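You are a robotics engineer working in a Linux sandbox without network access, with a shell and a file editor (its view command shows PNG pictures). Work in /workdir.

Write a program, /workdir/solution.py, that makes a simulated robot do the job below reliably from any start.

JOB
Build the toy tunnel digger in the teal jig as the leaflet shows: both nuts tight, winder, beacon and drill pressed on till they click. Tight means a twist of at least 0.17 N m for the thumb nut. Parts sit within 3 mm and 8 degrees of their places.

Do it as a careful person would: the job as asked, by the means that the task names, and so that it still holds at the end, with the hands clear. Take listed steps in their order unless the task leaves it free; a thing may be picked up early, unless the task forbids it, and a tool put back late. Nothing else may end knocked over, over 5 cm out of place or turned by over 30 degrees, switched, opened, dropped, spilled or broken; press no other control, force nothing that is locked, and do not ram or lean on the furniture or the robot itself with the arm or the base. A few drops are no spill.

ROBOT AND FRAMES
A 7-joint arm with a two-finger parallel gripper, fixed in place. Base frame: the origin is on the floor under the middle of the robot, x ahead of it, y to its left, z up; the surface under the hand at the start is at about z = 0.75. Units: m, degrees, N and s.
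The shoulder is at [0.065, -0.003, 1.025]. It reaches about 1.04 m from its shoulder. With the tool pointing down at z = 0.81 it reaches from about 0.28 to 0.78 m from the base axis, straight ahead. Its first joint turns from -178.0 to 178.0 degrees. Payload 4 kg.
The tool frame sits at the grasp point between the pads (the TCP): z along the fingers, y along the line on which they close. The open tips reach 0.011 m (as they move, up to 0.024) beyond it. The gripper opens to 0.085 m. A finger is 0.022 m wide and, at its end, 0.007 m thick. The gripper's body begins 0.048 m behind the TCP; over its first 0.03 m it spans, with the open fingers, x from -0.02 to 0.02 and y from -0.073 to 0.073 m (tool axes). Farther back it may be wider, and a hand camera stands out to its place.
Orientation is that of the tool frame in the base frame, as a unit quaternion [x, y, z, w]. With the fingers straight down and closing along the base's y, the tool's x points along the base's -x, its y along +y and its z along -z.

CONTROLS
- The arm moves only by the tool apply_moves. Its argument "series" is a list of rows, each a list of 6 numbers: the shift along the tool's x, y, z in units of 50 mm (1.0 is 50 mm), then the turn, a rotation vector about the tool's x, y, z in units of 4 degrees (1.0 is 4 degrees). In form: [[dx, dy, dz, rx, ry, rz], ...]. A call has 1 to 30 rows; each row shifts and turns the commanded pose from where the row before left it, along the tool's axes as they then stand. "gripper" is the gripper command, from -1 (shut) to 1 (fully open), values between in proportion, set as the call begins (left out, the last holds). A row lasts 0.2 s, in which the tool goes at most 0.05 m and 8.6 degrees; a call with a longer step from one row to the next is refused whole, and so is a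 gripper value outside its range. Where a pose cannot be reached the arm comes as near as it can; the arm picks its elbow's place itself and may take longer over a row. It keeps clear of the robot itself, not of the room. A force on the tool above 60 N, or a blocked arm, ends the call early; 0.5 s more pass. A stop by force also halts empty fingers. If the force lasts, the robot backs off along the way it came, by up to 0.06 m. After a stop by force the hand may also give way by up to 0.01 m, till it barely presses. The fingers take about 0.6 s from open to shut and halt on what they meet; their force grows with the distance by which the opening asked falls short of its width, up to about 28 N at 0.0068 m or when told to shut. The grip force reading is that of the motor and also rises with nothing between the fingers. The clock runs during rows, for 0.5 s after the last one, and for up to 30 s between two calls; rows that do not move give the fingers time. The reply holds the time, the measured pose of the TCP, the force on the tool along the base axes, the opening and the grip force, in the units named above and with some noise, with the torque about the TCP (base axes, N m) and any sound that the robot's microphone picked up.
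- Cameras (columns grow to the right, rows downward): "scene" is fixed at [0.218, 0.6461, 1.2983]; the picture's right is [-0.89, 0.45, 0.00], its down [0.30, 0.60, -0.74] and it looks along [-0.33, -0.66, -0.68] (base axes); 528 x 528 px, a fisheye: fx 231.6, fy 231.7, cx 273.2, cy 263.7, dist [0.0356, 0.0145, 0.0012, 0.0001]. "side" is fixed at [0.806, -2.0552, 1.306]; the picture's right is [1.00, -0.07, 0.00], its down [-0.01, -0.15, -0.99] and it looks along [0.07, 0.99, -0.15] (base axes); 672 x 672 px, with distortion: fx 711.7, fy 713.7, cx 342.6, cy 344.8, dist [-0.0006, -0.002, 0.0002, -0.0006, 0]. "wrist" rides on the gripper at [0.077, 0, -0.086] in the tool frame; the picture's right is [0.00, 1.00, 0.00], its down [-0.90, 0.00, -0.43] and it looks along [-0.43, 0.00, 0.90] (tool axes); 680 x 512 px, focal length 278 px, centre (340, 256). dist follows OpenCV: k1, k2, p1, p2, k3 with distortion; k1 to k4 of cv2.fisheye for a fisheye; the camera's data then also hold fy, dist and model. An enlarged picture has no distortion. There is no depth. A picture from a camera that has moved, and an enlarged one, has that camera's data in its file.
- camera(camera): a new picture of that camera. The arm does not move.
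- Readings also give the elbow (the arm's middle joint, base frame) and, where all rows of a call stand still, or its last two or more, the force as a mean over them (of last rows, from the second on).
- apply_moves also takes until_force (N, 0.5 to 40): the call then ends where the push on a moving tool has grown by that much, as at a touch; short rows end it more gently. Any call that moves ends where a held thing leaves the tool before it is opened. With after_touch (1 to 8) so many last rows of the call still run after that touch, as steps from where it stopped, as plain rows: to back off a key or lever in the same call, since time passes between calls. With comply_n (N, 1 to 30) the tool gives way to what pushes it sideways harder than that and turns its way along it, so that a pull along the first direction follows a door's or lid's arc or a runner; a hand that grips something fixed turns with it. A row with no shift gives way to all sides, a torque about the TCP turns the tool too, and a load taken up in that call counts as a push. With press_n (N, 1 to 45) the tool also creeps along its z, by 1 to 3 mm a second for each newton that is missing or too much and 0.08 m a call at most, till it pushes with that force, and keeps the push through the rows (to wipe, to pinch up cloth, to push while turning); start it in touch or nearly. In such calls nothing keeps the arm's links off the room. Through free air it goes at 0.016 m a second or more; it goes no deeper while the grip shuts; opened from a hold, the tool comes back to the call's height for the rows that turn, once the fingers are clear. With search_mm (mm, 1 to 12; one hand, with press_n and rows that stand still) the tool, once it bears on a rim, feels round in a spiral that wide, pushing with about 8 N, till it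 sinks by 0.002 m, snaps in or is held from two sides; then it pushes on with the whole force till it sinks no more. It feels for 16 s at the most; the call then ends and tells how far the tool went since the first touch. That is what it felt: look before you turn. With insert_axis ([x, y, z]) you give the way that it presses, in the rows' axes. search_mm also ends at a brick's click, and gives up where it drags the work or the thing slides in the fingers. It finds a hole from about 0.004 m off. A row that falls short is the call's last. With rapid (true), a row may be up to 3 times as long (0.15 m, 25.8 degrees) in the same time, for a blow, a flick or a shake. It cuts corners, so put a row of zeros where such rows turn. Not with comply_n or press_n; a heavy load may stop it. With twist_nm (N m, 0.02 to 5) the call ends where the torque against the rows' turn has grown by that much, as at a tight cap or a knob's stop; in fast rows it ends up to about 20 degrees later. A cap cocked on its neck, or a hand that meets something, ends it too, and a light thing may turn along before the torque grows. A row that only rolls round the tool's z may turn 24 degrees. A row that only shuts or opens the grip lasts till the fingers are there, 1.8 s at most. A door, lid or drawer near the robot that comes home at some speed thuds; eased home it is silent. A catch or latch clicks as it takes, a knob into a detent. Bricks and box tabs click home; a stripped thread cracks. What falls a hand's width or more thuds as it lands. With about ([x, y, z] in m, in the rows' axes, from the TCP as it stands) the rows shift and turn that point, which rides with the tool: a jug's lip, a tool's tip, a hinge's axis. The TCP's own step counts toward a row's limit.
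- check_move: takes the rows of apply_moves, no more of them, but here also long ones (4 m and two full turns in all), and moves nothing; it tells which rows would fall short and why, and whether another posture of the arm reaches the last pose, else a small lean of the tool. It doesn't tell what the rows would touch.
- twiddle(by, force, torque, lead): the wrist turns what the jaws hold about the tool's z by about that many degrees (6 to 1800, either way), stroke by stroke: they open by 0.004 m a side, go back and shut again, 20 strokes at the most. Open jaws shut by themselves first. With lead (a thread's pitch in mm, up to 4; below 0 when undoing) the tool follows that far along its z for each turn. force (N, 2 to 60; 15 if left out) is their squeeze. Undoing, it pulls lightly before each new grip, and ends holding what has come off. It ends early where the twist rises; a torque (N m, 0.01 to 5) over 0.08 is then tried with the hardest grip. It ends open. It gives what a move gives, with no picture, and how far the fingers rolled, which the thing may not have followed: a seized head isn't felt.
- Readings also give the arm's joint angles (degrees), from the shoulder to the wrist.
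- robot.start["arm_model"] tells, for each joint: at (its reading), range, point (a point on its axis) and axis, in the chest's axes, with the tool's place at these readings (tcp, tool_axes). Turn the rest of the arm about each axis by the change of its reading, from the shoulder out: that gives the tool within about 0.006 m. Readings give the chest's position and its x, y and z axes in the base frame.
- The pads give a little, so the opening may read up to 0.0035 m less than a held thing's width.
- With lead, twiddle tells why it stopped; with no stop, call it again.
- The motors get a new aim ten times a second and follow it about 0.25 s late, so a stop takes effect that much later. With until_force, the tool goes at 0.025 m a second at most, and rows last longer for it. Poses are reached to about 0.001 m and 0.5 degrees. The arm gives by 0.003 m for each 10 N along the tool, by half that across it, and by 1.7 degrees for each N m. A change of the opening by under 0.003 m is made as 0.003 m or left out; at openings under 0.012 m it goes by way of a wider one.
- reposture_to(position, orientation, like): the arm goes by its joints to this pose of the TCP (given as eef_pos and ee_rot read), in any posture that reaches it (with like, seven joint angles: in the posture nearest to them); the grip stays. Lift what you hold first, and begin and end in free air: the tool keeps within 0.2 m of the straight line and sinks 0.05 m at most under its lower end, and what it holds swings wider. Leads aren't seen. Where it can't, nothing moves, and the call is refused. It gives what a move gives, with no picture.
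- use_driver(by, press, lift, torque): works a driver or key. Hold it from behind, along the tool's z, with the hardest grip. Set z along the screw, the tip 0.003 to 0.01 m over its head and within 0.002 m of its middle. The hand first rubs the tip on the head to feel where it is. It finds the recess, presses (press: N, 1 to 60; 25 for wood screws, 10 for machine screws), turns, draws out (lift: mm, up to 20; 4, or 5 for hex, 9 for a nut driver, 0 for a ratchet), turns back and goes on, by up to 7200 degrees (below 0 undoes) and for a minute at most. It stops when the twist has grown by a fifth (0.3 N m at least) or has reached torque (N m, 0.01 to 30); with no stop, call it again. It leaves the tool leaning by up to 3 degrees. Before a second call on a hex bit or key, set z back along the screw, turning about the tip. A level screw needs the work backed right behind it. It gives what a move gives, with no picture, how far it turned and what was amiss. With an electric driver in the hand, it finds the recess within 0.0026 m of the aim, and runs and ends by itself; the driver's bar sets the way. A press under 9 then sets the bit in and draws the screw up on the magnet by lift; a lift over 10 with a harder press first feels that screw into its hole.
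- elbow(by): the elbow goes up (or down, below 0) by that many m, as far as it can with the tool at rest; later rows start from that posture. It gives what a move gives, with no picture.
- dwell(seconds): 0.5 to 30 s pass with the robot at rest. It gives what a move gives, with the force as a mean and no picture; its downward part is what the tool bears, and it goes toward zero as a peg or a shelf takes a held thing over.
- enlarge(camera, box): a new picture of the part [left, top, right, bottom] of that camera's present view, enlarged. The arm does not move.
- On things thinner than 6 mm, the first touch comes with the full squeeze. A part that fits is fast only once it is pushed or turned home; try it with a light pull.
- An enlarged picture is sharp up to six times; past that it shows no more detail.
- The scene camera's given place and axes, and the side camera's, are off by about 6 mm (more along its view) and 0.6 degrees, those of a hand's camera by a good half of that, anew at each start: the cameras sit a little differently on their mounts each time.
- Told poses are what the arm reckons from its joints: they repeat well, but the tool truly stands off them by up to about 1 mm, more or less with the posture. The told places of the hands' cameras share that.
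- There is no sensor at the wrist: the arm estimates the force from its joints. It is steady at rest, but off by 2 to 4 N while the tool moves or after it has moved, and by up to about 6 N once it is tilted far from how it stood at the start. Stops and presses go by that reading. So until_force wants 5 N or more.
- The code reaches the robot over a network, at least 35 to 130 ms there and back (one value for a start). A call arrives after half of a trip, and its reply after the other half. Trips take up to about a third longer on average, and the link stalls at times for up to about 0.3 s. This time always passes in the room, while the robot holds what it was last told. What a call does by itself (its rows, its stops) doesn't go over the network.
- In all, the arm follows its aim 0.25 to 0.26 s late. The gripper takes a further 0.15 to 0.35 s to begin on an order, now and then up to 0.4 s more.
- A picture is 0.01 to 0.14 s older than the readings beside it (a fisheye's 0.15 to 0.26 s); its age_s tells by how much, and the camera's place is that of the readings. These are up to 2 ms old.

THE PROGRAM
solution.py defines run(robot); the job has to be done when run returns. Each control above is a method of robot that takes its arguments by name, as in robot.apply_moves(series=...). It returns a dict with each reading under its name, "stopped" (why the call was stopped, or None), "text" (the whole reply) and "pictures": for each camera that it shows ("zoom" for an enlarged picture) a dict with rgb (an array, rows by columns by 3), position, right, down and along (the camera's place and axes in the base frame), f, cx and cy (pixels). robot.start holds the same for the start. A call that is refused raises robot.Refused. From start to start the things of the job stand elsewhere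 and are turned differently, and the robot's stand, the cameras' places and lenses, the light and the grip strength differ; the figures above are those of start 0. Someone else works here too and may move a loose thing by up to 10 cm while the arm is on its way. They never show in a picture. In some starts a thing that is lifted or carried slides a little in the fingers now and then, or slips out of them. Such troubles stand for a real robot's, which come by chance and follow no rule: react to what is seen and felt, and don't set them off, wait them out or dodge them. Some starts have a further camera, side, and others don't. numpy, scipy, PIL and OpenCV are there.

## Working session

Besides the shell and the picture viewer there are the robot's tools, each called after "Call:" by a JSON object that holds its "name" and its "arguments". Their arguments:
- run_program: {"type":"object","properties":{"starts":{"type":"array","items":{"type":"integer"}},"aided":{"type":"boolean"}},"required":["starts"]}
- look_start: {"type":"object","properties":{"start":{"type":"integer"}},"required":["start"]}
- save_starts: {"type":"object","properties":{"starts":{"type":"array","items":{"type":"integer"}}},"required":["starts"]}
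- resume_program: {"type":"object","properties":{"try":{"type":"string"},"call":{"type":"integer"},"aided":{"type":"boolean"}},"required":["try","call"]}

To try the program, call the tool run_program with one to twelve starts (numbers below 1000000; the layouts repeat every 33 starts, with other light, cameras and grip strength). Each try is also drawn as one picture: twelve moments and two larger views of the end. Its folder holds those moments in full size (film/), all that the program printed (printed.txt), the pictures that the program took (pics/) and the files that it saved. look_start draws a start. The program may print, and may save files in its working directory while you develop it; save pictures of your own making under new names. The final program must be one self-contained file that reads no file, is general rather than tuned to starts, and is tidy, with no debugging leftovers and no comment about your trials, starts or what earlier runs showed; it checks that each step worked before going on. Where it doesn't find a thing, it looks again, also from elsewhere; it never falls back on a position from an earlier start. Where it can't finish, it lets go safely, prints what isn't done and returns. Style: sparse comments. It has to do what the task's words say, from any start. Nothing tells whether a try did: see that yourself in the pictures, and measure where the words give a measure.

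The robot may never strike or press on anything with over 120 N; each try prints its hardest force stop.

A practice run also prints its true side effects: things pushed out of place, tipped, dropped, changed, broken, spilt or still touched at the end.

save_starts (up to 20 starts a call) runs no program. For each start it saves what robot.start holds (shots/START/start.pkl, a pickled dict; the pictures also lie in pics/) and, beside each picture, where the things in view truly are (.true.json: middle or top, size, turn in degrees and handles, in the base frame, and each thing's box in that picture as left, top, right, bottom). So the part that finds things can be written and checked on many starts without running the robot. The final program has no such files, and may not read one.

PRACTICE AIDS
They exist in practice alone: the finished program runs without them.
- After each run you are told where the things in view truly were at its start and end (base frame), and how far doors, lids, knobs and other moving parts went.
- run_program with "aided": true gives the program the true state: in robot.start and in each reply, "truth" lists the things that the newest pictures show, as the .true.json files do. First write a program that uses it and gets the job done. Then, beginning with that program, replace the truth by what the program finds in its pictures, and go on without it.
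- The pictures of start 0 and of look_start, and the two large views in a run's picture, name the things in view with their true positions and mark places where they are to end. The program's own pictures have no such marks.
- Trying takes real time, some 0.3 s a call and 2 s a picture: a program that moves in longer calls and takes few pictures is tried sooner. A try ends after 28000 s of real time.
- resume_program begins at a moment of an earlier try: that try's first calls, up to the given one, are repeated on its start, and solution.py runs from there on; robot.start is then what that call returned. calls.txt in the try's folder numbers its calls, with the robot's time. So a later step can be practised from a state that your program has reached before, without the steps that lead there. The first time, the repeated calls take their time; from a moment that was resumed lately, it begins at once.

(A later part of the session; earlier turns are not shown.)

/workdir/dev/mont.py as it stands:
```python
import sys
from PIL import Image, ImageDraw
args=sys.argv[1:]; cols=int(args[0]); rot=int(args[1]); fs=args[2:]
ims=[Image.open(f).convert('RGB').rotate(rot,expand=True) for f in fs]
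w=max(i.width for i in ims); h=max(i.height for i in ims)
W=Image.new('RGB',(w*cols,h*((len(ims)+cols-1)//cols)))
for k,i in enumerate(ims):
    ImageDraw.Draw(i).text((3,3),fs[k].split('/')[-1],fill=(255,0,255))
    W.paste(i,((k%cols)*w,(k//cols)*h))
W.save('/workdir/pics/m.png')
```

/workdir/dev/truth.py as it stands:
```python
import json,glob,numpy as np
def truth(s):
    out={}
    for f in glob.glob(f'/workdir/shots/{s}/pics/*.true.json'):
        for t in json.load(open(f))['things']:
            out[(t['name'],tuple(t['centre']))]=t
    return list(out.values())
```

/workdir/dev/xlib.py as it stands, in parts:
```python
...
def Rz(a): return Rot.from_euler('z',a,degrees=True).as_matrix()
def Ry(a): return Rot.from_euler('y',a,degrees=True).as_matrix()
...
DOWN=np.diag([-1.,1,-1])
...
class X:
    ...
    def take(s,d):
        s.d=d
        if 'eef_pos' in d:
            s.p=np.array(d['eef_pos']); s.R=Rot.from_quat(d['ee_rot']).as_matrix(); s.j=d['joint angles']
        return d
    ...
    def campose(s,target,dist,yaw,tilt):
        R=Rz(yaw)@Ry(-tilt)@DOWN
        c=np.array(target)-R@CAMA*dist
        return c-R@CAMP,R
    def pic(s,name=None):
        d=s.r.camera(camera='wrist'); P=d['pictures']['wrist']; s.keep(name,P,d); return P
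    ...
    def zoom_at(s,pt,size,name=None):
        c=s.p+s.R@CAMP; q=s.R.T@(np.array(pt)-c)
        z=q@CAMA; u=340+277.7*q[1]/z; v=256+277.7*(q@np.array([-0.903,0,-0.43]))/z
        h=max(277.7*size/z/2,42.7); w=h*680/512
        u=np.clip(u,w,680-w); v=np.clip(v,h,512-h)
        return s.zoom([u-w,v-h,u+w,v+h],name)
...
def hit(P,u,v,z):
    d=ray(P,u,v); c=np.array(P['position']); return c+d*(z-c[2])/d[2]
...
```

View /workdir/pics/lay0.png

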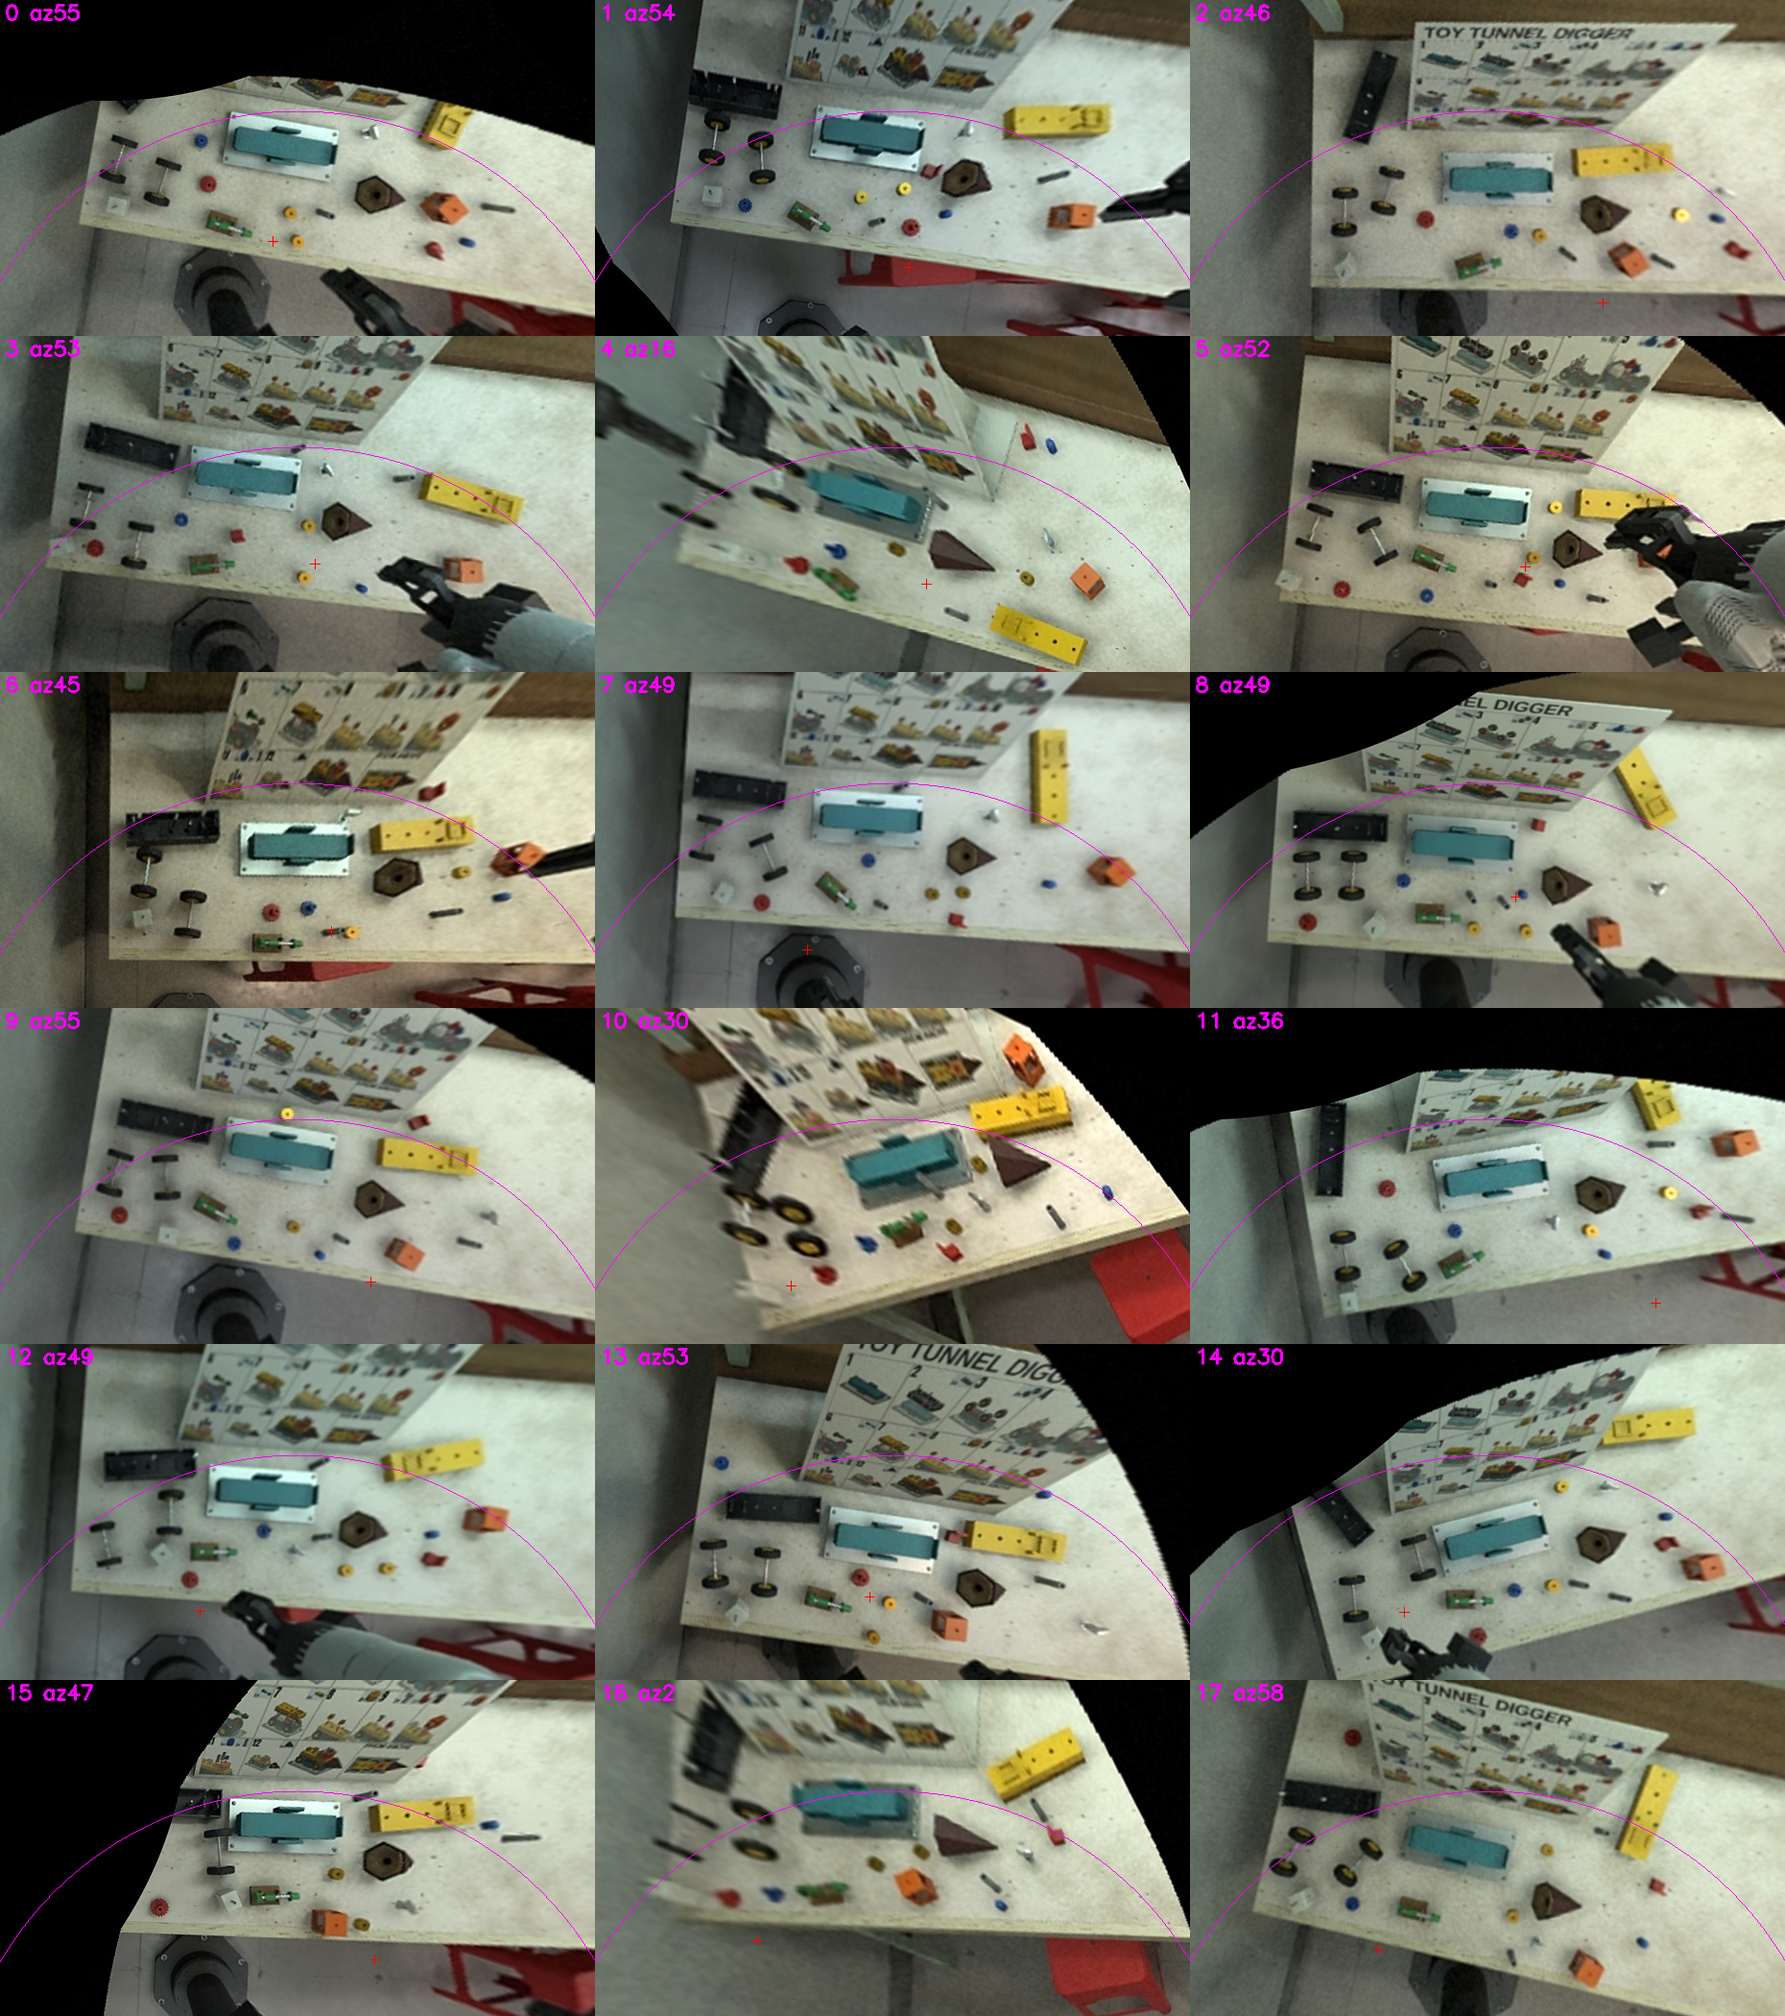

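View /workdir/pics/lay1.png

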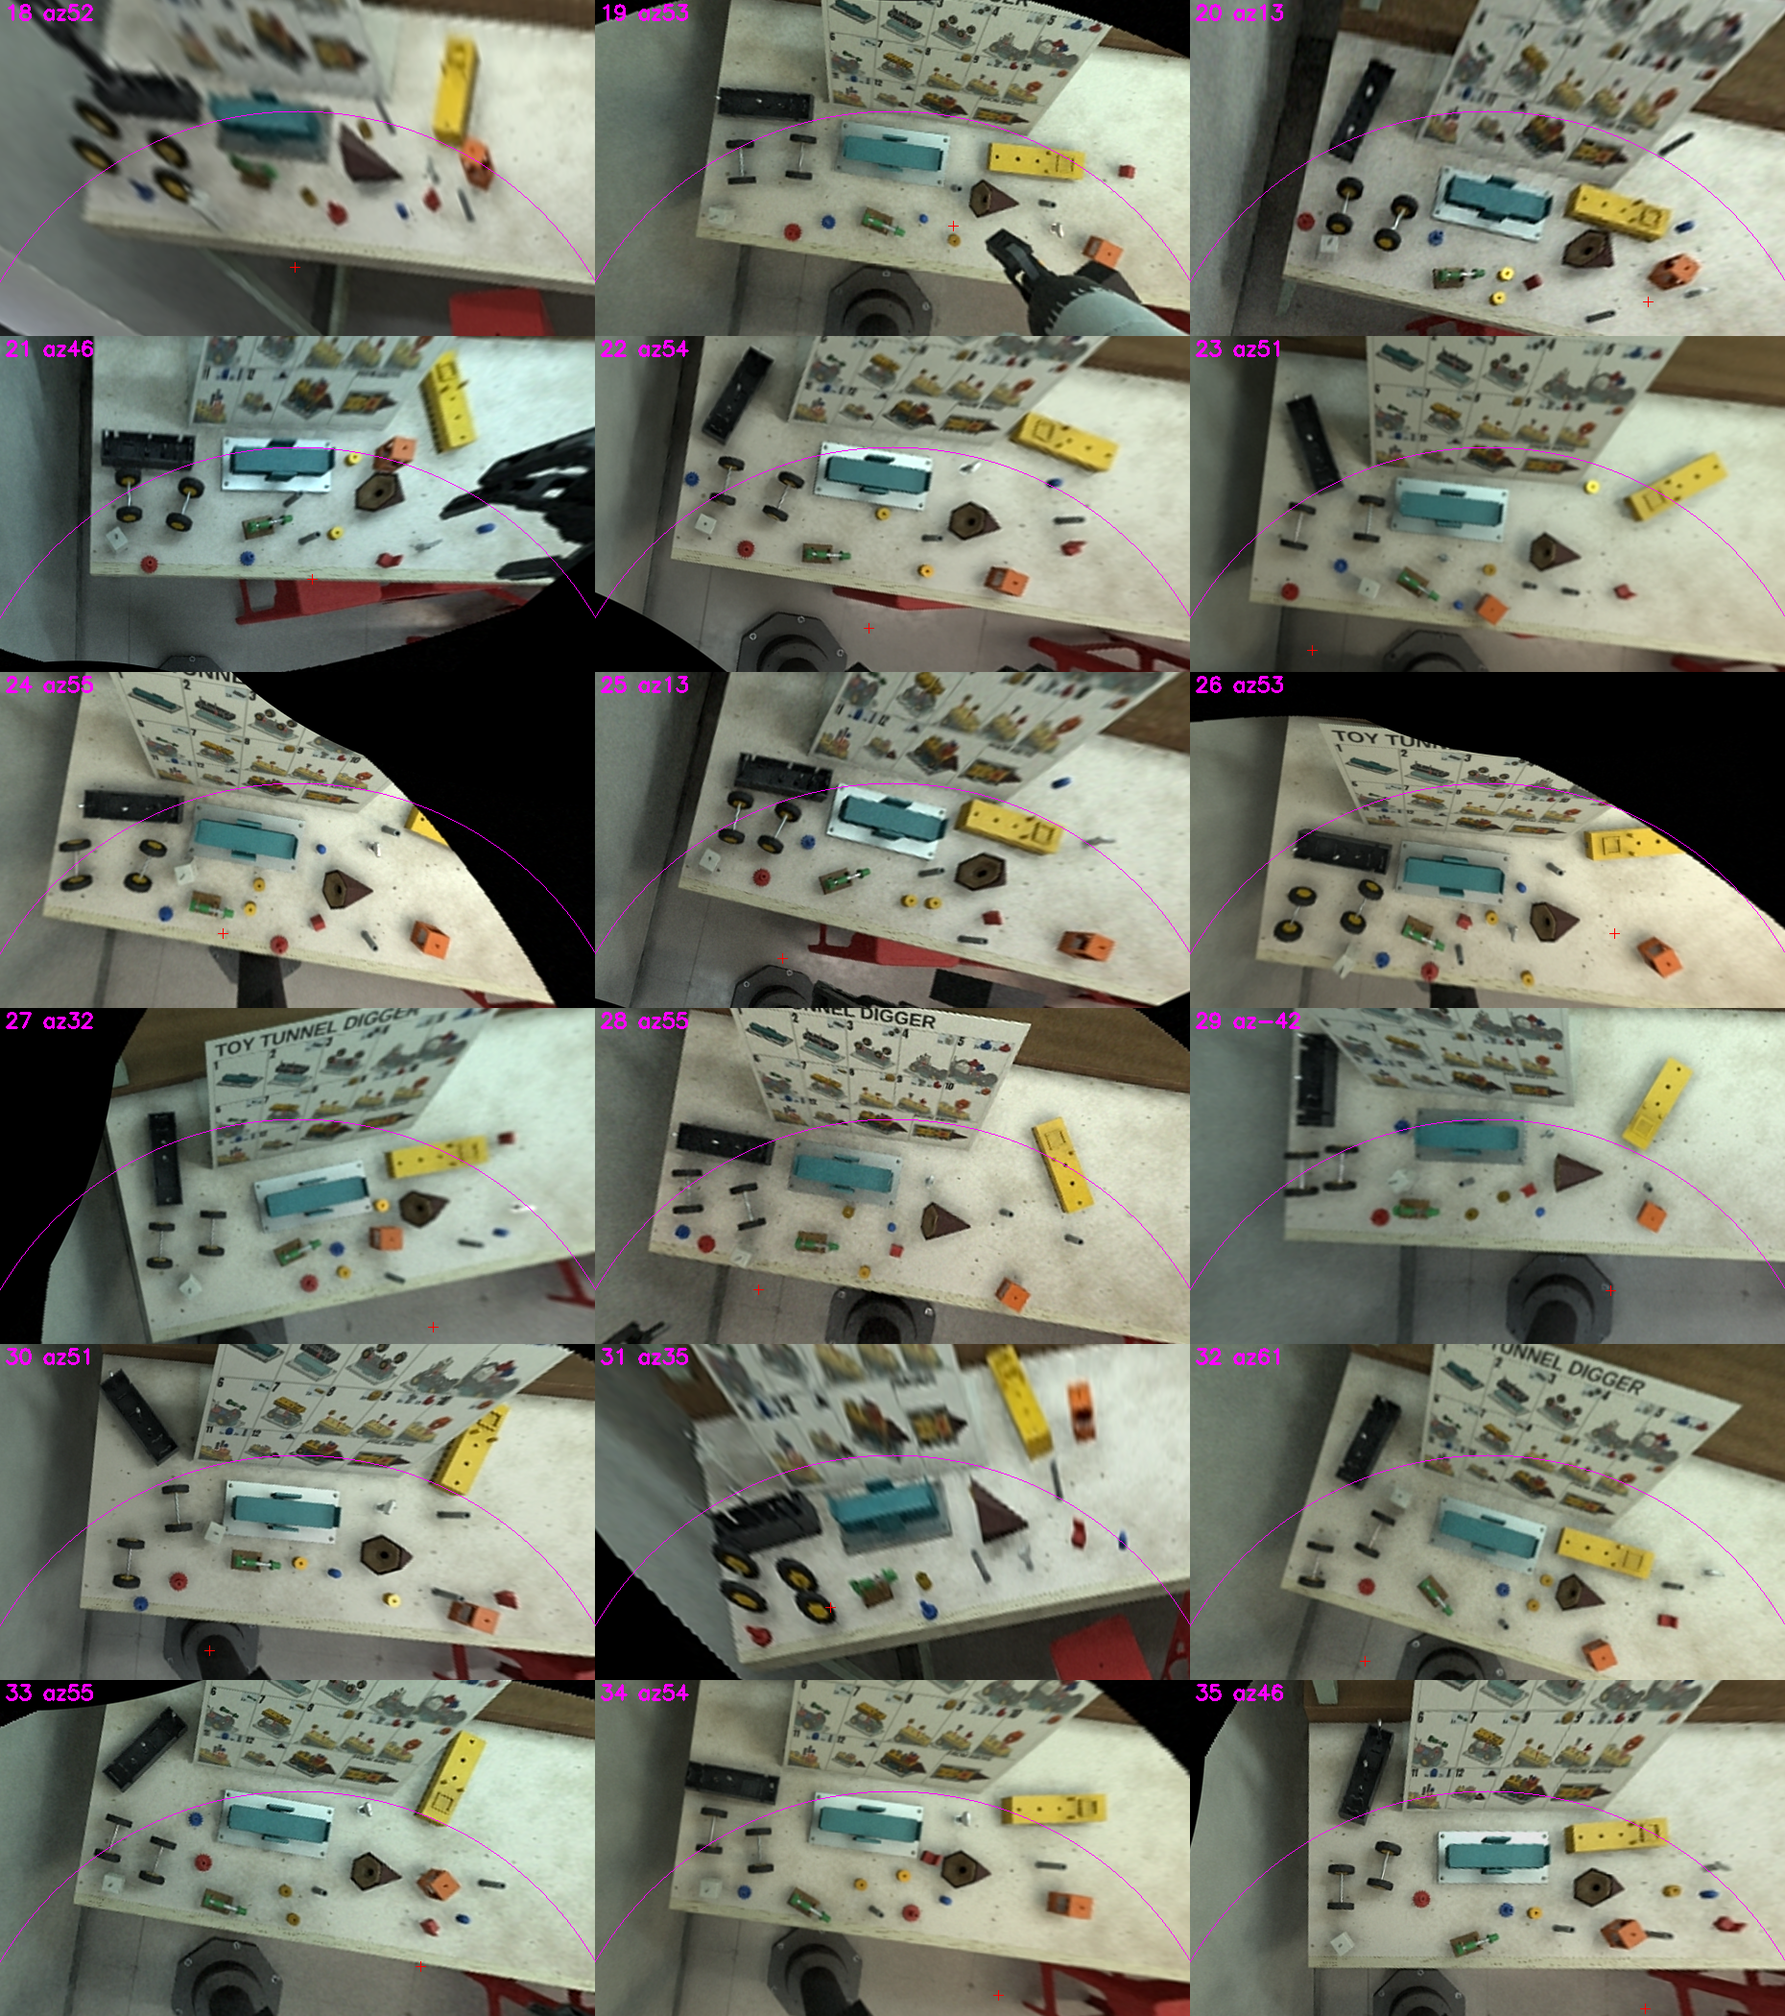

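```bash
cd /workdir/dev; cat >> xlib.py <<'E'
SH=np.array([0.06,0,1.025])
def wrap(a): return (a+180)%360-180
def split(R):
    z=R[:,2]; ax=np.cross([0,0,-1],z); s=np.linalg.norm(ax)
    t=ax/s*np.arctan2(s,-z[2]) if s>1e-9 else np.zeros(3)
    M=Rot.from_rotvec(-t).as_matrix()@R@DOWN
    return t,np.degrees(np.arctan2(M[1,0],M[0,0]))
def join(t,yaw): return Rot.from_rotvec(t).as_matrix()@Rz(yaw)@DOWN
def arm(p,R):
    w=p-0.3095*R[:,2]-SH; d=np.linalg.norm(w); az=np.arctan2(w[1],w[0]); r=np.hypot(w[0],w[1])
    dd=min(d,0.735); a=np.arccos((0.4208**2+dd*dd-0.3143**2)/(2*0.4208*dd)); el=np.arctan2(w[2],r)+a
    E=0.4208*np.array([np.cos(el)*np.cos(az),np.cos(el)*np.sin(az),np.sin(el)]); f=w-E; f/=np.linalg.norm(f)
    z=R[:,2]; j6=np.degrees(np.arccos(f@z)); o=f-(f@z)*z
    return d,j6,np.degrees(np.arctan2(o@R[:,1],o@R[:,0])),np.degrees(az)
def torows(path):
    out=[]
    for (p0,R0),(p1,R1) in zip(path,path[1:]):
        out.append([float(v) for v in (*(R0.T@(p1-p0)/0.05),*(np.degrees(Rot.from_matrix(R0.T@R1).as_rotvec())/4))])
    return out
def travel(x,p,R,lift=0.0,**kw):
    p=np.array(p,float); t0,y0=split(x.R); t1,y1=split(R)
    a0=arm(x.p,x.R); a1=arm(p,R)
    j0=a0[2]+360*round((x.j[6]-a0[2])/360)
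    want=(a1[2]-j0)+(a1[3]-a0[3]); dy=y1-y0; dy+=360*round((want-dy)/360)
    n=int(max(1,np.ceil((np.linalg.norm(p-x.p)+2*lift)/0.035),np.ceil((abs(dy)+np.degrees(np.linalg.norm(t1-t0)))/8)))
    path=[]
    for s in np.linspace(0,1,n+1):
        q=x.p+(p-x.p)*s+np.array([0,0,lift*np.sin(np.pi*s)]); Q=join(t0+(t1-t0)*s,y0+dy*s)
        if 0<s<1:
            w=q-0.3095*Q[:,2]-SH; d=np.linalg.norm(w)
            if d>0.725:
                r=np.hypot(w[0],w[1]); q[:2]-=w[:2]*(1-np.sqrt(0.725**2-w[2]**2)/r)
        path.append((q,Q))
    rows=torows(path)
    while rows:
        d=x.take(x.r.apply_moves(series=rows[:30],**kw)); rows=rows[30:]
        if d['stopped']: print('STOP',d['stopped']); break
    print('travel err',np.round((x.p-p)*1000,1),np.round(np.degrees(Rot.from_matrix(R.T@x.R).as_rotvec()),2),'j',x.j,'pred',np.round(a1,2))
    return d
E
python3 - <<'E'
from xlib import *
print(arm(np.array([0.277,0.3935,1.0]),DOWN))
print(arm(np.array([0.52442426,0.57614204,1.06511409]),Rz(45.8)@Ry(-35)@DOWN))
from truth import *
for t in truth(8): print(t)
d=pickle.load(open('../shots/8/start.pkl','rb')); P=d['pictures']['wrist']
print(hit(P,1832-1360,1182-1024,0.775),hit(P,1900-1360,1075-1024,0.758),hit(P,1732-1360,1235-1024,0.758),hit(P,1672-1360,1275-1024,0.78))
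E
```

```text
(np.float64(0.5318566536201272), np.float64(70.06753069562343), np.float64(118.87503291508072), np.float64(61.12496708491927))
(np.float64(0.6354247689376726), np.float64(47.427826535509354), np.float64(170.56000966074993), np.float64(52.80423261444832))
{'name': 'black chassis', 'centre': [0.239, 0.674, 0.784], 'size': [0.19, 0.056, 0.069], 'yaw': -43.0, 'tilt': 0, 'foot_top_z': [0.75, 0.819], 'box': [294, 443, 382, 503]}
{'name': 'wheel axle', 'centre': [0.124, 0.643, 0.777], 'size': [0.054, 0.088, 0.054], 'yaw': -39.0, 'tilt': 9, 'foot_top_z': [0.746, 0.808], 'box': [354, 425, 385, 466]}
{'name': 'wheel axle', 'centre': [0.194, 0.584, 0.777], 'size': [0.054, 0.088, 0.054], 'yaw': -45.0, 'tilt': 9, 'foot_top_z': [0.746, 0.808], 'box': [321, 418, 352, 458]}
{'name': 'white motor', 'centre': [0.161, 0.48, 0.782], 'size': [0.036, 0.032, 0.065], 'yaw': 88.0, 'tilt': 0, 'foot_top_z': [0.75, 0.815], 'box': [322, 392, 341, 412]}
{'name': 'red gear', 'centre': [0.051, 0.568, 0.761], 'size': [0.035, 0.035, 0.022], 'yaw': -156.0, 'tilt': 0, 'foot_top_z': [0.75, 0.772], 'box': [366, 407, 381, 422]}
{'name': 'blue gear', 'centre': [0.259, 0.504, 0.761], 'size': [0.028, 0.028, 0.022], 'yaw': -25.0, 'tilt': 0, 'foot_top_z': [0.75, 0.772], 'box': [297, 417, 309, 428]}
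{'name': 'green shaft', 'centre': [0.267, 0.404, 0.772], 'size': [0.022, 0.022, 0.088], 'yaw': 48.0, 'tilt': 90, 'foot_top_z': [0.759, 0.785], 'box': [274, 384, 304, 400]}
{'name': 'yellow shell', 'centre': [0.758, 0.341, 0.77], 'size': [0.19, 0.056, 0.04], 'yaw': -102.0, 'tilt': 0, 'foot_top_z': [0.75, 0.79], 'box': [105, 373, 157, 437]}
{'name': 'exhaust pipe', 'centre': [0.345, 0.393, 0.773], 'size': [0.017, 0.016, 0.046], 'yaw': -47.0, 'tilt': 0, 'foot_top_z': [0.75, 0.796], 'box': [260, 391, 265, 401]}
{'name': 'exhaust pipe', 'centre': [0.387, 0.342, 0.773], 'size': [0.017, 0.016, 0.046], 'yaw': -2.0, 'tilt': 0, 'foot_top_z': [0.75, 0.796], 'box': [242, 380, 248, 391]}
{'name': 'red seat', 'centre': [0.546, 0.409, 0.765], 'size': [0.024, 0.024, 0.03], 'yaw': -55.0, 'tilt': 0, 'foot_top_z': [0.75, 0.78], 'box': [192, 413, 205, 425]}
{'name': 'orange cab', 'centre': [0.502, 0.164, 0.774], 'size': [0.044, 0.044, 0.048], 'yaw': 145.0, 'tilt': 0, 'foot_top_z': [0.75, 0.798], 'box': [191, 337, 210, 357]}
{'name': 'thumb nut', 'centre': [0.383, 0.261, 0.757], 'size': [0.025, 0.024, 0.014], 'yaw': 51.0, 'tilt': 0, 'foot_top_z': [0.75, 0.764], 'box': [236, 361, 245, 369]}
{'name': 'thumb nut', 'centre': [0.305, 0.335, 0.757], 'size': [0.025, 0.024, 0.014], 'yaw': -24.0, 'tilt': 0, 'foot_top_z': [0.75, 0.764], 'box': [265, 374, 273, 383]}
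{'name': 'blue beacon', 'centre': [0.427, 0.323, 0.76], 'size': [0.018, 0.018, 0.02], 'yaw': -64.0, 'tilt': 0, 'foot_top_z': [0.75, 0.77], 'box': [227, 381, 234, 388]}
{'name': 'silver winder', 'centre': [0.644, 0.157, 0.766], 'size': [0.03, 0.017, 0.032], 'yaw': -169.0, 'tilt': 0, 'foot_top_z': [0.75, 0.782], 'box': [157, 349, 166, 359]}
[0.37632735 0.47249049 0.775     ] [0.27457898 0.52827824 0.758     ] [0.44253045 0.36539822 0.758     ] [0.48878978 0.28866771 0.78      ]
```

```bash
cd /workdir/dev; cat > e2.py <<'E'
def run(robot):
    x=X(robot)
    J=np.array([0.385,0.48,0.77]); eu=np.array([np.cos(np.radians(-43)),np.sin(np.radians(-43)),0])
    def view(tgt,dist,yaw,tilt):
        p,R=x.campose(tgt,dist,yaw,tilt); travel(x,p,R,lift=0.03)
    for k,(yaw,tilt,dist) in enumerate([(-43,0,0.26),(-43,25,0.24),(-133,-25,0.26),(-133,0,0.24),(137,0,0.26),(137,25,0.24),(80,25,0.24)]):
        view(J,dist,yaw,tilt); x.pic(f'jig{k}f'); x.zoom_at(J-0.07*eu,0.11,f'jig{k}a'); x.zoom_at(J+0.07*eu,0.11,f'jig{k}b')
    C=np.array([0.239,0.674,0.775])
    for k,(yaw,tilt,dist) in enumerate([(137,-25,0.27),(137,10,0.25),(100,25,0.25),(-133,-25,0.27),(-43,10,0.26),(20,25,0.25)]):
        view(C,dist,yaw,tilt); x.pic(f'cha{k}f')
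        for i in range(3): x.zoom_at(C+0.066*eu*(i-1)+[0,0,0.01*(i<2)*(tilt>0)],0.085,f'cha{k}{"abc"[i]}')
    parts=dict(axle=([0.194,0.584,0.777],0.11),motor=([0.161,0.48,0.778],0.08),red=([0.051,0.568,0.761],0.05),blue=([0.259,0.504,0.761],0.05),
        shaft=([0.267,0.404,0.768],0.095),nut=([0.305,0.335,0.757],0.05),pipe=([0.387,0.342,0.77],0.05),beacon=([0.427,0.323,0.76],0.05),seat=([0.546,0.409,0.765],0.05),drill=([0.50,0.28,0.78],0.13),
        cab=([0.502,0.164,0.774],0.07),winder=([0.644,0.157,0.766],0.05))
    for k,(rel,tilt,dist) in enumerate([(-90,28,0.21),(180,-25,0.23),(90,28,0.21),(25,35,0.21)]):
        for n in (list(parts) if k%2==0 else list(parts)[::-1]):
            c,size=parts[n]; c=np.array(c); az=np.degrees(np.arctan2(c[1],c[0]-0.06))
            t=tilt if n not in('red','axle','motor') or k!=0 else 10
            view(c,dist+(0.03 if n in('drill','axle') else 0),az+rel,t); x.zoom_at(c,size,f'{n}{k}')
    S=np.array([0.758,0.341,0.77]); e=np.array([np.cos(np.radians(-102)),np.sin(np.radians(-102)),0])
    travel(x,[0.55,0.15,0.95],x.R)
    for k,(yaw,tilt,dist) in enumerate([(70,28,0.25),(168,-25,0.25),(-12,28,0.24)]):
        view(S,dist,yaw,tilt); x.pic(f'she{k}f')
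        for i in range(3): x.zoom_at(S+0.066*e*(i-1),0.085,f'she{k}{"abc"[i]}')
    travel(x,[0.5,0.2,0.95],join(np.zeros(3),-70))
    for g in (1,0.5,0,-0.5,-1):
        d=x.take(robot.apply_moves(series=[[0]*6]*5,gripper=g)); print(g,d['gripper_width'],d['grasp_force'],d['clock']); x.pic(f'grip{g}')
E
cat xlib.py e2.py > ../solution.py
```

```text
(no output)
```

Call:
{"name": "run_program", "arguments": {"starts": [8], "aided": true}}

```text
start 8: the program crashed; ended at 18 s after 29 calls; force stops 0; side effects: none; picture: runs/005_start8/film.png
truly, at the start (base frame, m): black chassis middle [0.239, 0.674, 0.784], turned -43.0 degrees; wheel axle middle [0.124, 0.643, 0.777], turned -39.0 degrees; wheel axle middle [0.194, 0.584, 0.777], turned -45.0 degrees; white motor middle [0.161, 0.48, 0.782], turned 88.0 degrees; red gear middle [0.051, 0.568, 0.761], turned -156.0 degrees; blue gear middle [0.259, 0.504, 0.761], turned -25.0 degrees; green shaft middle [0.267, 0.404, 0.772], turned 48.0 degrees; yellow shell middle [0.758, 0.341, 0.77], turned -102.0 degrees; exhaust pipe middle [0.345, 0.393, 0.773], turned -47.0 degrees; exhaust pipe middle [0.387, 0.342, 0.773], turned -2.0 degrees; red seat middle [0.546, 0.409, 0.765], turned -55.0 degrees; orange cab middle [0.502, 0.164, 0.774], turned 145.0 degrees; thumb nut middle [0.383, 0.261, 0.757], turned 51.0 degrees; thumb nut middle [0.305, 0.335, 0.757], turned -24.0 degrees; blue beacon middle [0.427, 0.323, 0.76], turned -64.0 degrees; silver winder middle [0.644, 0.157, 0.766], turned -169.0 degrees
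truly, at the end (base frame, m): black chassis middle [0.239, 0.674, 0.784], turned -43.0 degrees; wheel axle middle [0.124, 0.643, 0.777], turned -39.0 degrees; wheel axle middle [0.194, 0.584, 0.777], turned -45.0 degrees; white motor middle [0.161, 0.48, 0.782], turned 88.0 degrees; red gear middle [0.051, 0.568, 0.761], turned -156.0 degrees; blue gear middle [0.259, 0.504, 0.761], turned -25.0 degrees; green shaft middle [0.267, 0.404, 0.772], turned 48.0 degrees; yellow shell middle [0.758, 0.341, 0.77], turned -102.0 degrees; exhaust pipe middle [0.345, 0.393, 0.773], turned -47.0 degrees; exhaust pipe middle [0.387, 0.342, 0.773], turned -2.0 degrees; red seat middle [0.546, 0.409, 0.765], turned -55.0 degrees; orange cab middle [0.502, 0.164, 0.774], turned 145.0 degrees; thumb nut middle [0.383, 0.261, 0.757], turned 51.0 degrees; thumb nut middle [0.305, 0.335, 0.757], turned -24.0 degrees; blue beacon middle [0.427, 0.323, 0.76], turned -64.0 degrees; silver winder middle [0.644, 0.157, 0.766], turned -169.0 degrees
travel err [1.  0.8 0.2] [-0.08 -0.21  0.18] j [62.6, 43.4, 7.0, 65.6, -4.9, 71.2, 80.8] pred [ 0.62 70.95 77.74 59.26]
travel err [-0.8 -0.8  0.1] [ 0.02  0.17 -0.01] j [80.5, 56.0, 15.5, 53.7, 9.9, 81.6, 64.1] pred [ 0.66 83.72 57.47 74.6 ]
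travel err [ 0.4 -0.2 -0. ] [-0.14 -0.01 -0.12] j [79.7, 27.1, 28.9, 105.7, -19.7, 26.4, 6.6] pred [  0.46  25.4  -22.19  59.32]
travel err [ 0.2 -0.1  0.4] [ 0.09 -0.21 -0.03] j [64.6, 47.8, 20.7, 62.0, -16.0, 73.0, 1.4] pred [ 0.63 71.18 -8.52 55.52]
travel err [ 0.1  0.9 -0.4] [ 0.28 -0.23 -0.08] j [72.2, 45.6, 40.7, 70.1, -29.3, 74.0, -75.5] pred [  0.61  69.51 -95.47  52.47]
travel err [ 0.3 -0.1  0.7] [-0.17  0.15  0.29] j [49.9, 49.5, 29.7, 72.0, -46.7, 78.2, -54.6] pred [  0.6   68.8  -66.82  35.15]
travel err [ 0.  -0.3 -0.7] [ 0.26 -0.03 -0.42] j [71.6, 31.4, 39.9, 113.6, -65.1, 39.5, -87.3] pred [   0.42   24.29 -110.92   43.45]
Traceback (most recent call last):
  File "solution.py", line 107, in run
    view(C,dist,yaw,tilt); x.pic(f'cha{k}f')
    ~~~~^^^^^^^^^^^^^^^^^
  File "solution.py", line 102, in view
    p,R=x.campose(tgt,dist,yaw,tilt); travel(x,p,R,lift=0.03)
                                      ~~~~~~^^^^^^^^^^^^^^^^^
  File "solution.py", line 94, in travel
    d=x.take(x.r.apply_moves(series=rows[:30],**kw)); rows=rows[30:]
             ~~~~~~~~~~~~~~~^^^^^^^^^^^^^^^^^^^^^^^
Refused: row 13 steps farther than a row can; nothing moved
```

```bash
cd /workdir/dev; python3 - <<'E'
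s=open('xlib.py').read()
s=s.replace("""        out.append([float(v) for v in (*(R0.T@(p1-p0)/0.05),*(np.degrees(Rot.from_matrix(R0.T@R1).as_rotvec())/4))])
""","""        out+=X.rows(None,p1,R1,0.045,8.4,p0,R0)
""")
s=s.replace("    print('travel err'","    if abs(x.j[2])>15:\n        x.take(x.r.elbow(by=0.1))\n    if np.linalg.norm(x.p-p)>0.003: print('travel err'")
open('xlib.py','w').write(s)
E
cat xlib.py e2.py > ../solution.py
```

```text
(no output)
```

Call:
{"name": "run_program", "arguments": {"starts": [8], "aided": true}}

```text
start 8: the program ran to its end; ended at 192 s after 202 calls; force stops 0; side effects: none; picture: runs/006_start8/film.png
truly, at the start (base frame, m): black chassis middle [0.239, 0.674, 0.784], turned -43.0 degrees; wheel axle middle [0.124, 0.643, 0.777], turned -39.0 degrees; wheel axle middle [0.194, 0.584, 0.777], turned -45.0 degrees; white motor middle [0.161, 0.48, 0.782], turned 88.0 degrees; red gear middle [0.051, 0.568, 0.761], turned -156.0 degrees; blue gear middle [0.259, 0.504, 0.761], turned -25.0 degrees; green shaft middle [0.267, 0.404, 0.772], turned 48.0 degrees; yellow shell middle [0.758, 0.341, 0.77], turned -102.0 degrees; exhaust pipe middle [0.345, 0.393, 0.773], turned -47.0 degrees; exhaust pipe middle [0.387, 0.342, 0.773], turned -2.0 degrees; red seat middle [0.546, 0.409, 0.765], turned -55.0 degrees; orange cab middle [0.502, 0.164, 0.774], turned 145.0 degrees; thumb nut middle [0.383, 0.261, 0.757], turned 51.0 degrees; thumb nut middle [0.305, 0.335, 0.757], turned -24.0 degrees; blue beacon middle [0.427, 0.323, 0.76], turned -64.0 degrees; silver winder middle [0.644, 0.157, 0.766], turned -169.0 degrees
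truly, at the end (base frame, m): black chassis middle [0.239, 0.674, 0.784], turned -43.0 degrees; wheel axle middle [0.124, 0.643, 0.777], turned -39.0 degrees; wheel axle middle [0.194, 0.584, 0.777], turned -45.0 degrees; white motor middle [0.161, 0.48, 0.782], turned 88.0 degrees; red gear middle [0.051, 0.568, 0.761], turned -156.0 degrees; blue gear middle [0.259, 0.504, 0.761], turned -25.0 degrees; green shaft middle [0.267, 0.404, 0.772], turned 48.0 degrees; yellow shell middle [0.758, 0.341, 0.77], turned -102.0 degrees; exhaust pipe middle [0.345, 0.393, 0.773], turned -47.0 degrees; exhaust pipe middle [0.387, 0.342, 0.773], turned -2.0 degrees; red seat middle [0.546, 0.409, 0.765], turned -55.0 degrees; orange cab middle [0.502, 0.164, 0.774], turned 145.0 degrees; thumb nut middle [0.383, 0.261, 0.757], turned 51.0 degrees; thumb nut middle [0.305, 0.335, 0.757], turned -24.0 degrees; blue beacon middle [0.427, 0.323, 0.76], turned -64.0 degrees; silver winder middle [0.644, 0.157, 0.766], turned -169.0 degrees
travel err [  5.9 -65.3   1.7] [ 1.2  -2.9   4.36] j [84.5, 73.0, 21.5, 2.4, -0.7, 115.8, -123.5] pred [   0.81  117.15 -121.03   85.59]
travel err [ -3.7 -42.9   5.6] [-1.35  0.71  5.21] j [82.4, 73.4, -16.5, 2.4, 25.2, 108.5, 51.5] pred [  0.78 109.18  56.68  82.74]
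travel err [10.3  1.9 14.2] [0.44 0.1  1.19] j [-0.6, 27.6, -32.8, 144.9, -131.9, 16.5, 2.0] pred [ 0.23 32.21 -7.76 25.  ]
1 0.0853 0.1 183.0
0.5 0.0639 0.1 185.0
0 0.0418 0.2 187.2
-0.5 0.0211 0.1 189.3
-1 0.0 30.0 191.6
```

```bash
cd /workdir/runs/006_start8; python3 ../../dev/mont.py 3 180 x_cha2a.png x_cha2b.png x_cha2c.png x_cha5a.png x_cha5b.png x_cha5c.png x_cha3a.png x_cha3b.png x_cha3c.png; python3 - <<'E'
import cv2,numpy as np
im=cv2.imread('/workdir/pics/m.png')/255.
cv2.imwrite('/workdir/pics/m.png',(np.clip(im*1.6,0,1)**0.6*255).astype('u1'))
E
```

```text
(no output)
```

View /workdir/pics/m.png

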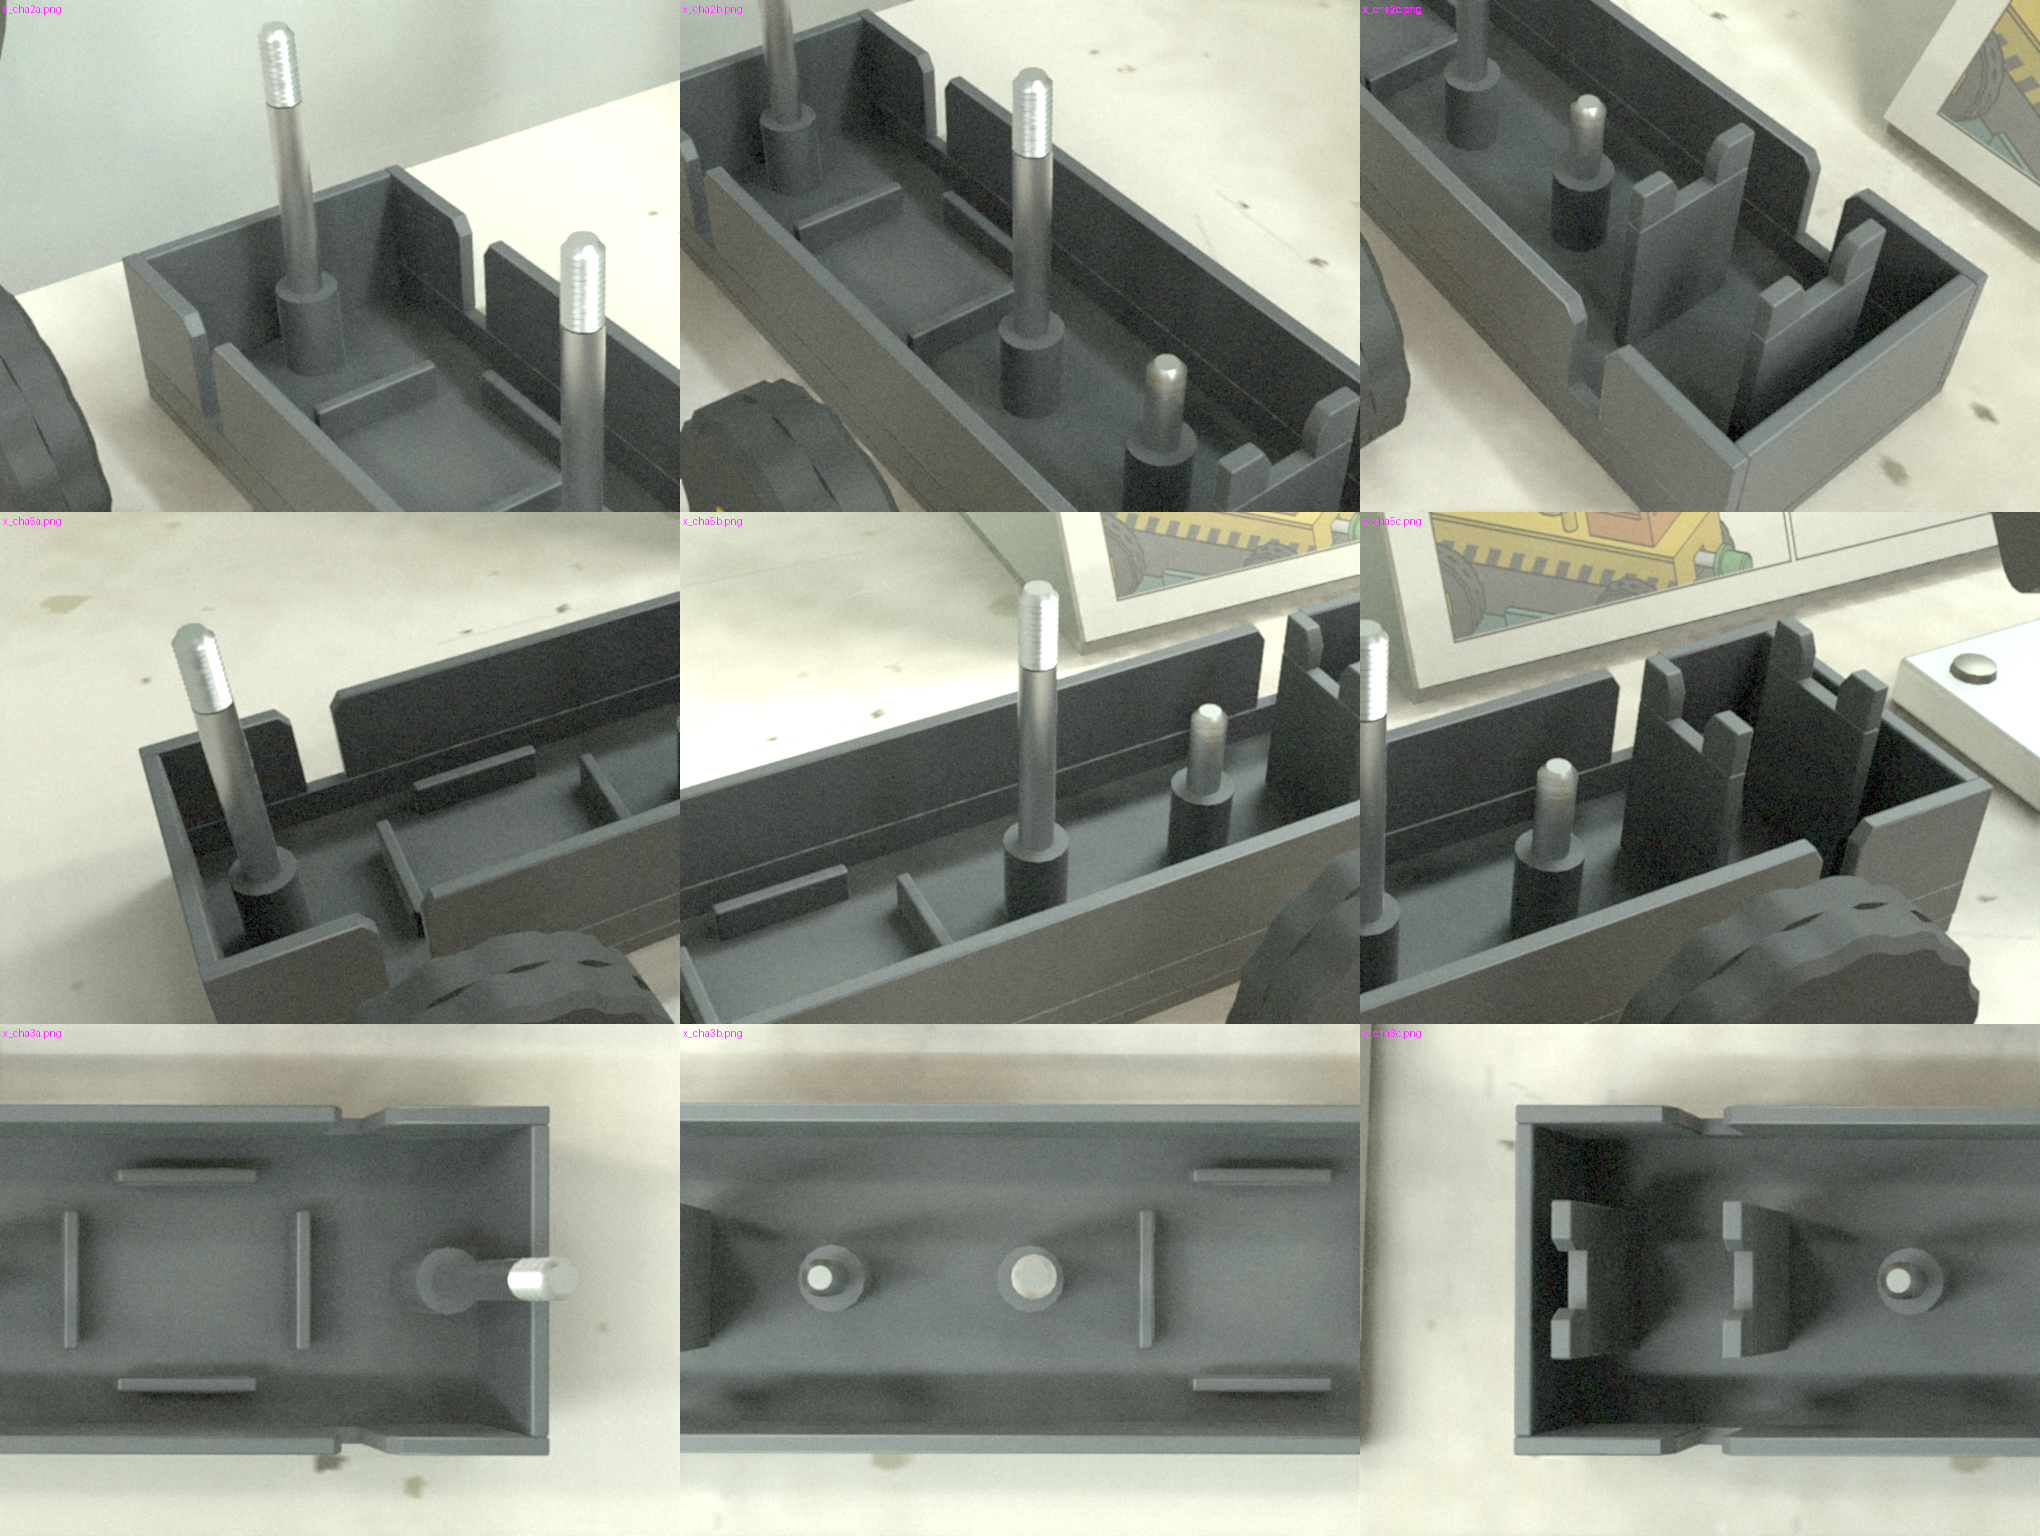

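```bash
cd /workdir/runs/006_start8; python3 ../../dev/mont.py 4 180 x_axle?.png x_motor?.png x_shaft?.png x_drill?.png; cp ../../pics/m.png ../../pics/p1.png; python3 ../../dev/mont.py 4 180 x_red[03].png x_blue[01].png x_nut[01].png x_pipe[01].png x_beacon[03].png x_seat[02].png x_cab[02].png x_winder[03].png; cp ../../pics/m.png ../../pics/p2.png
```

```text
(no output)
```

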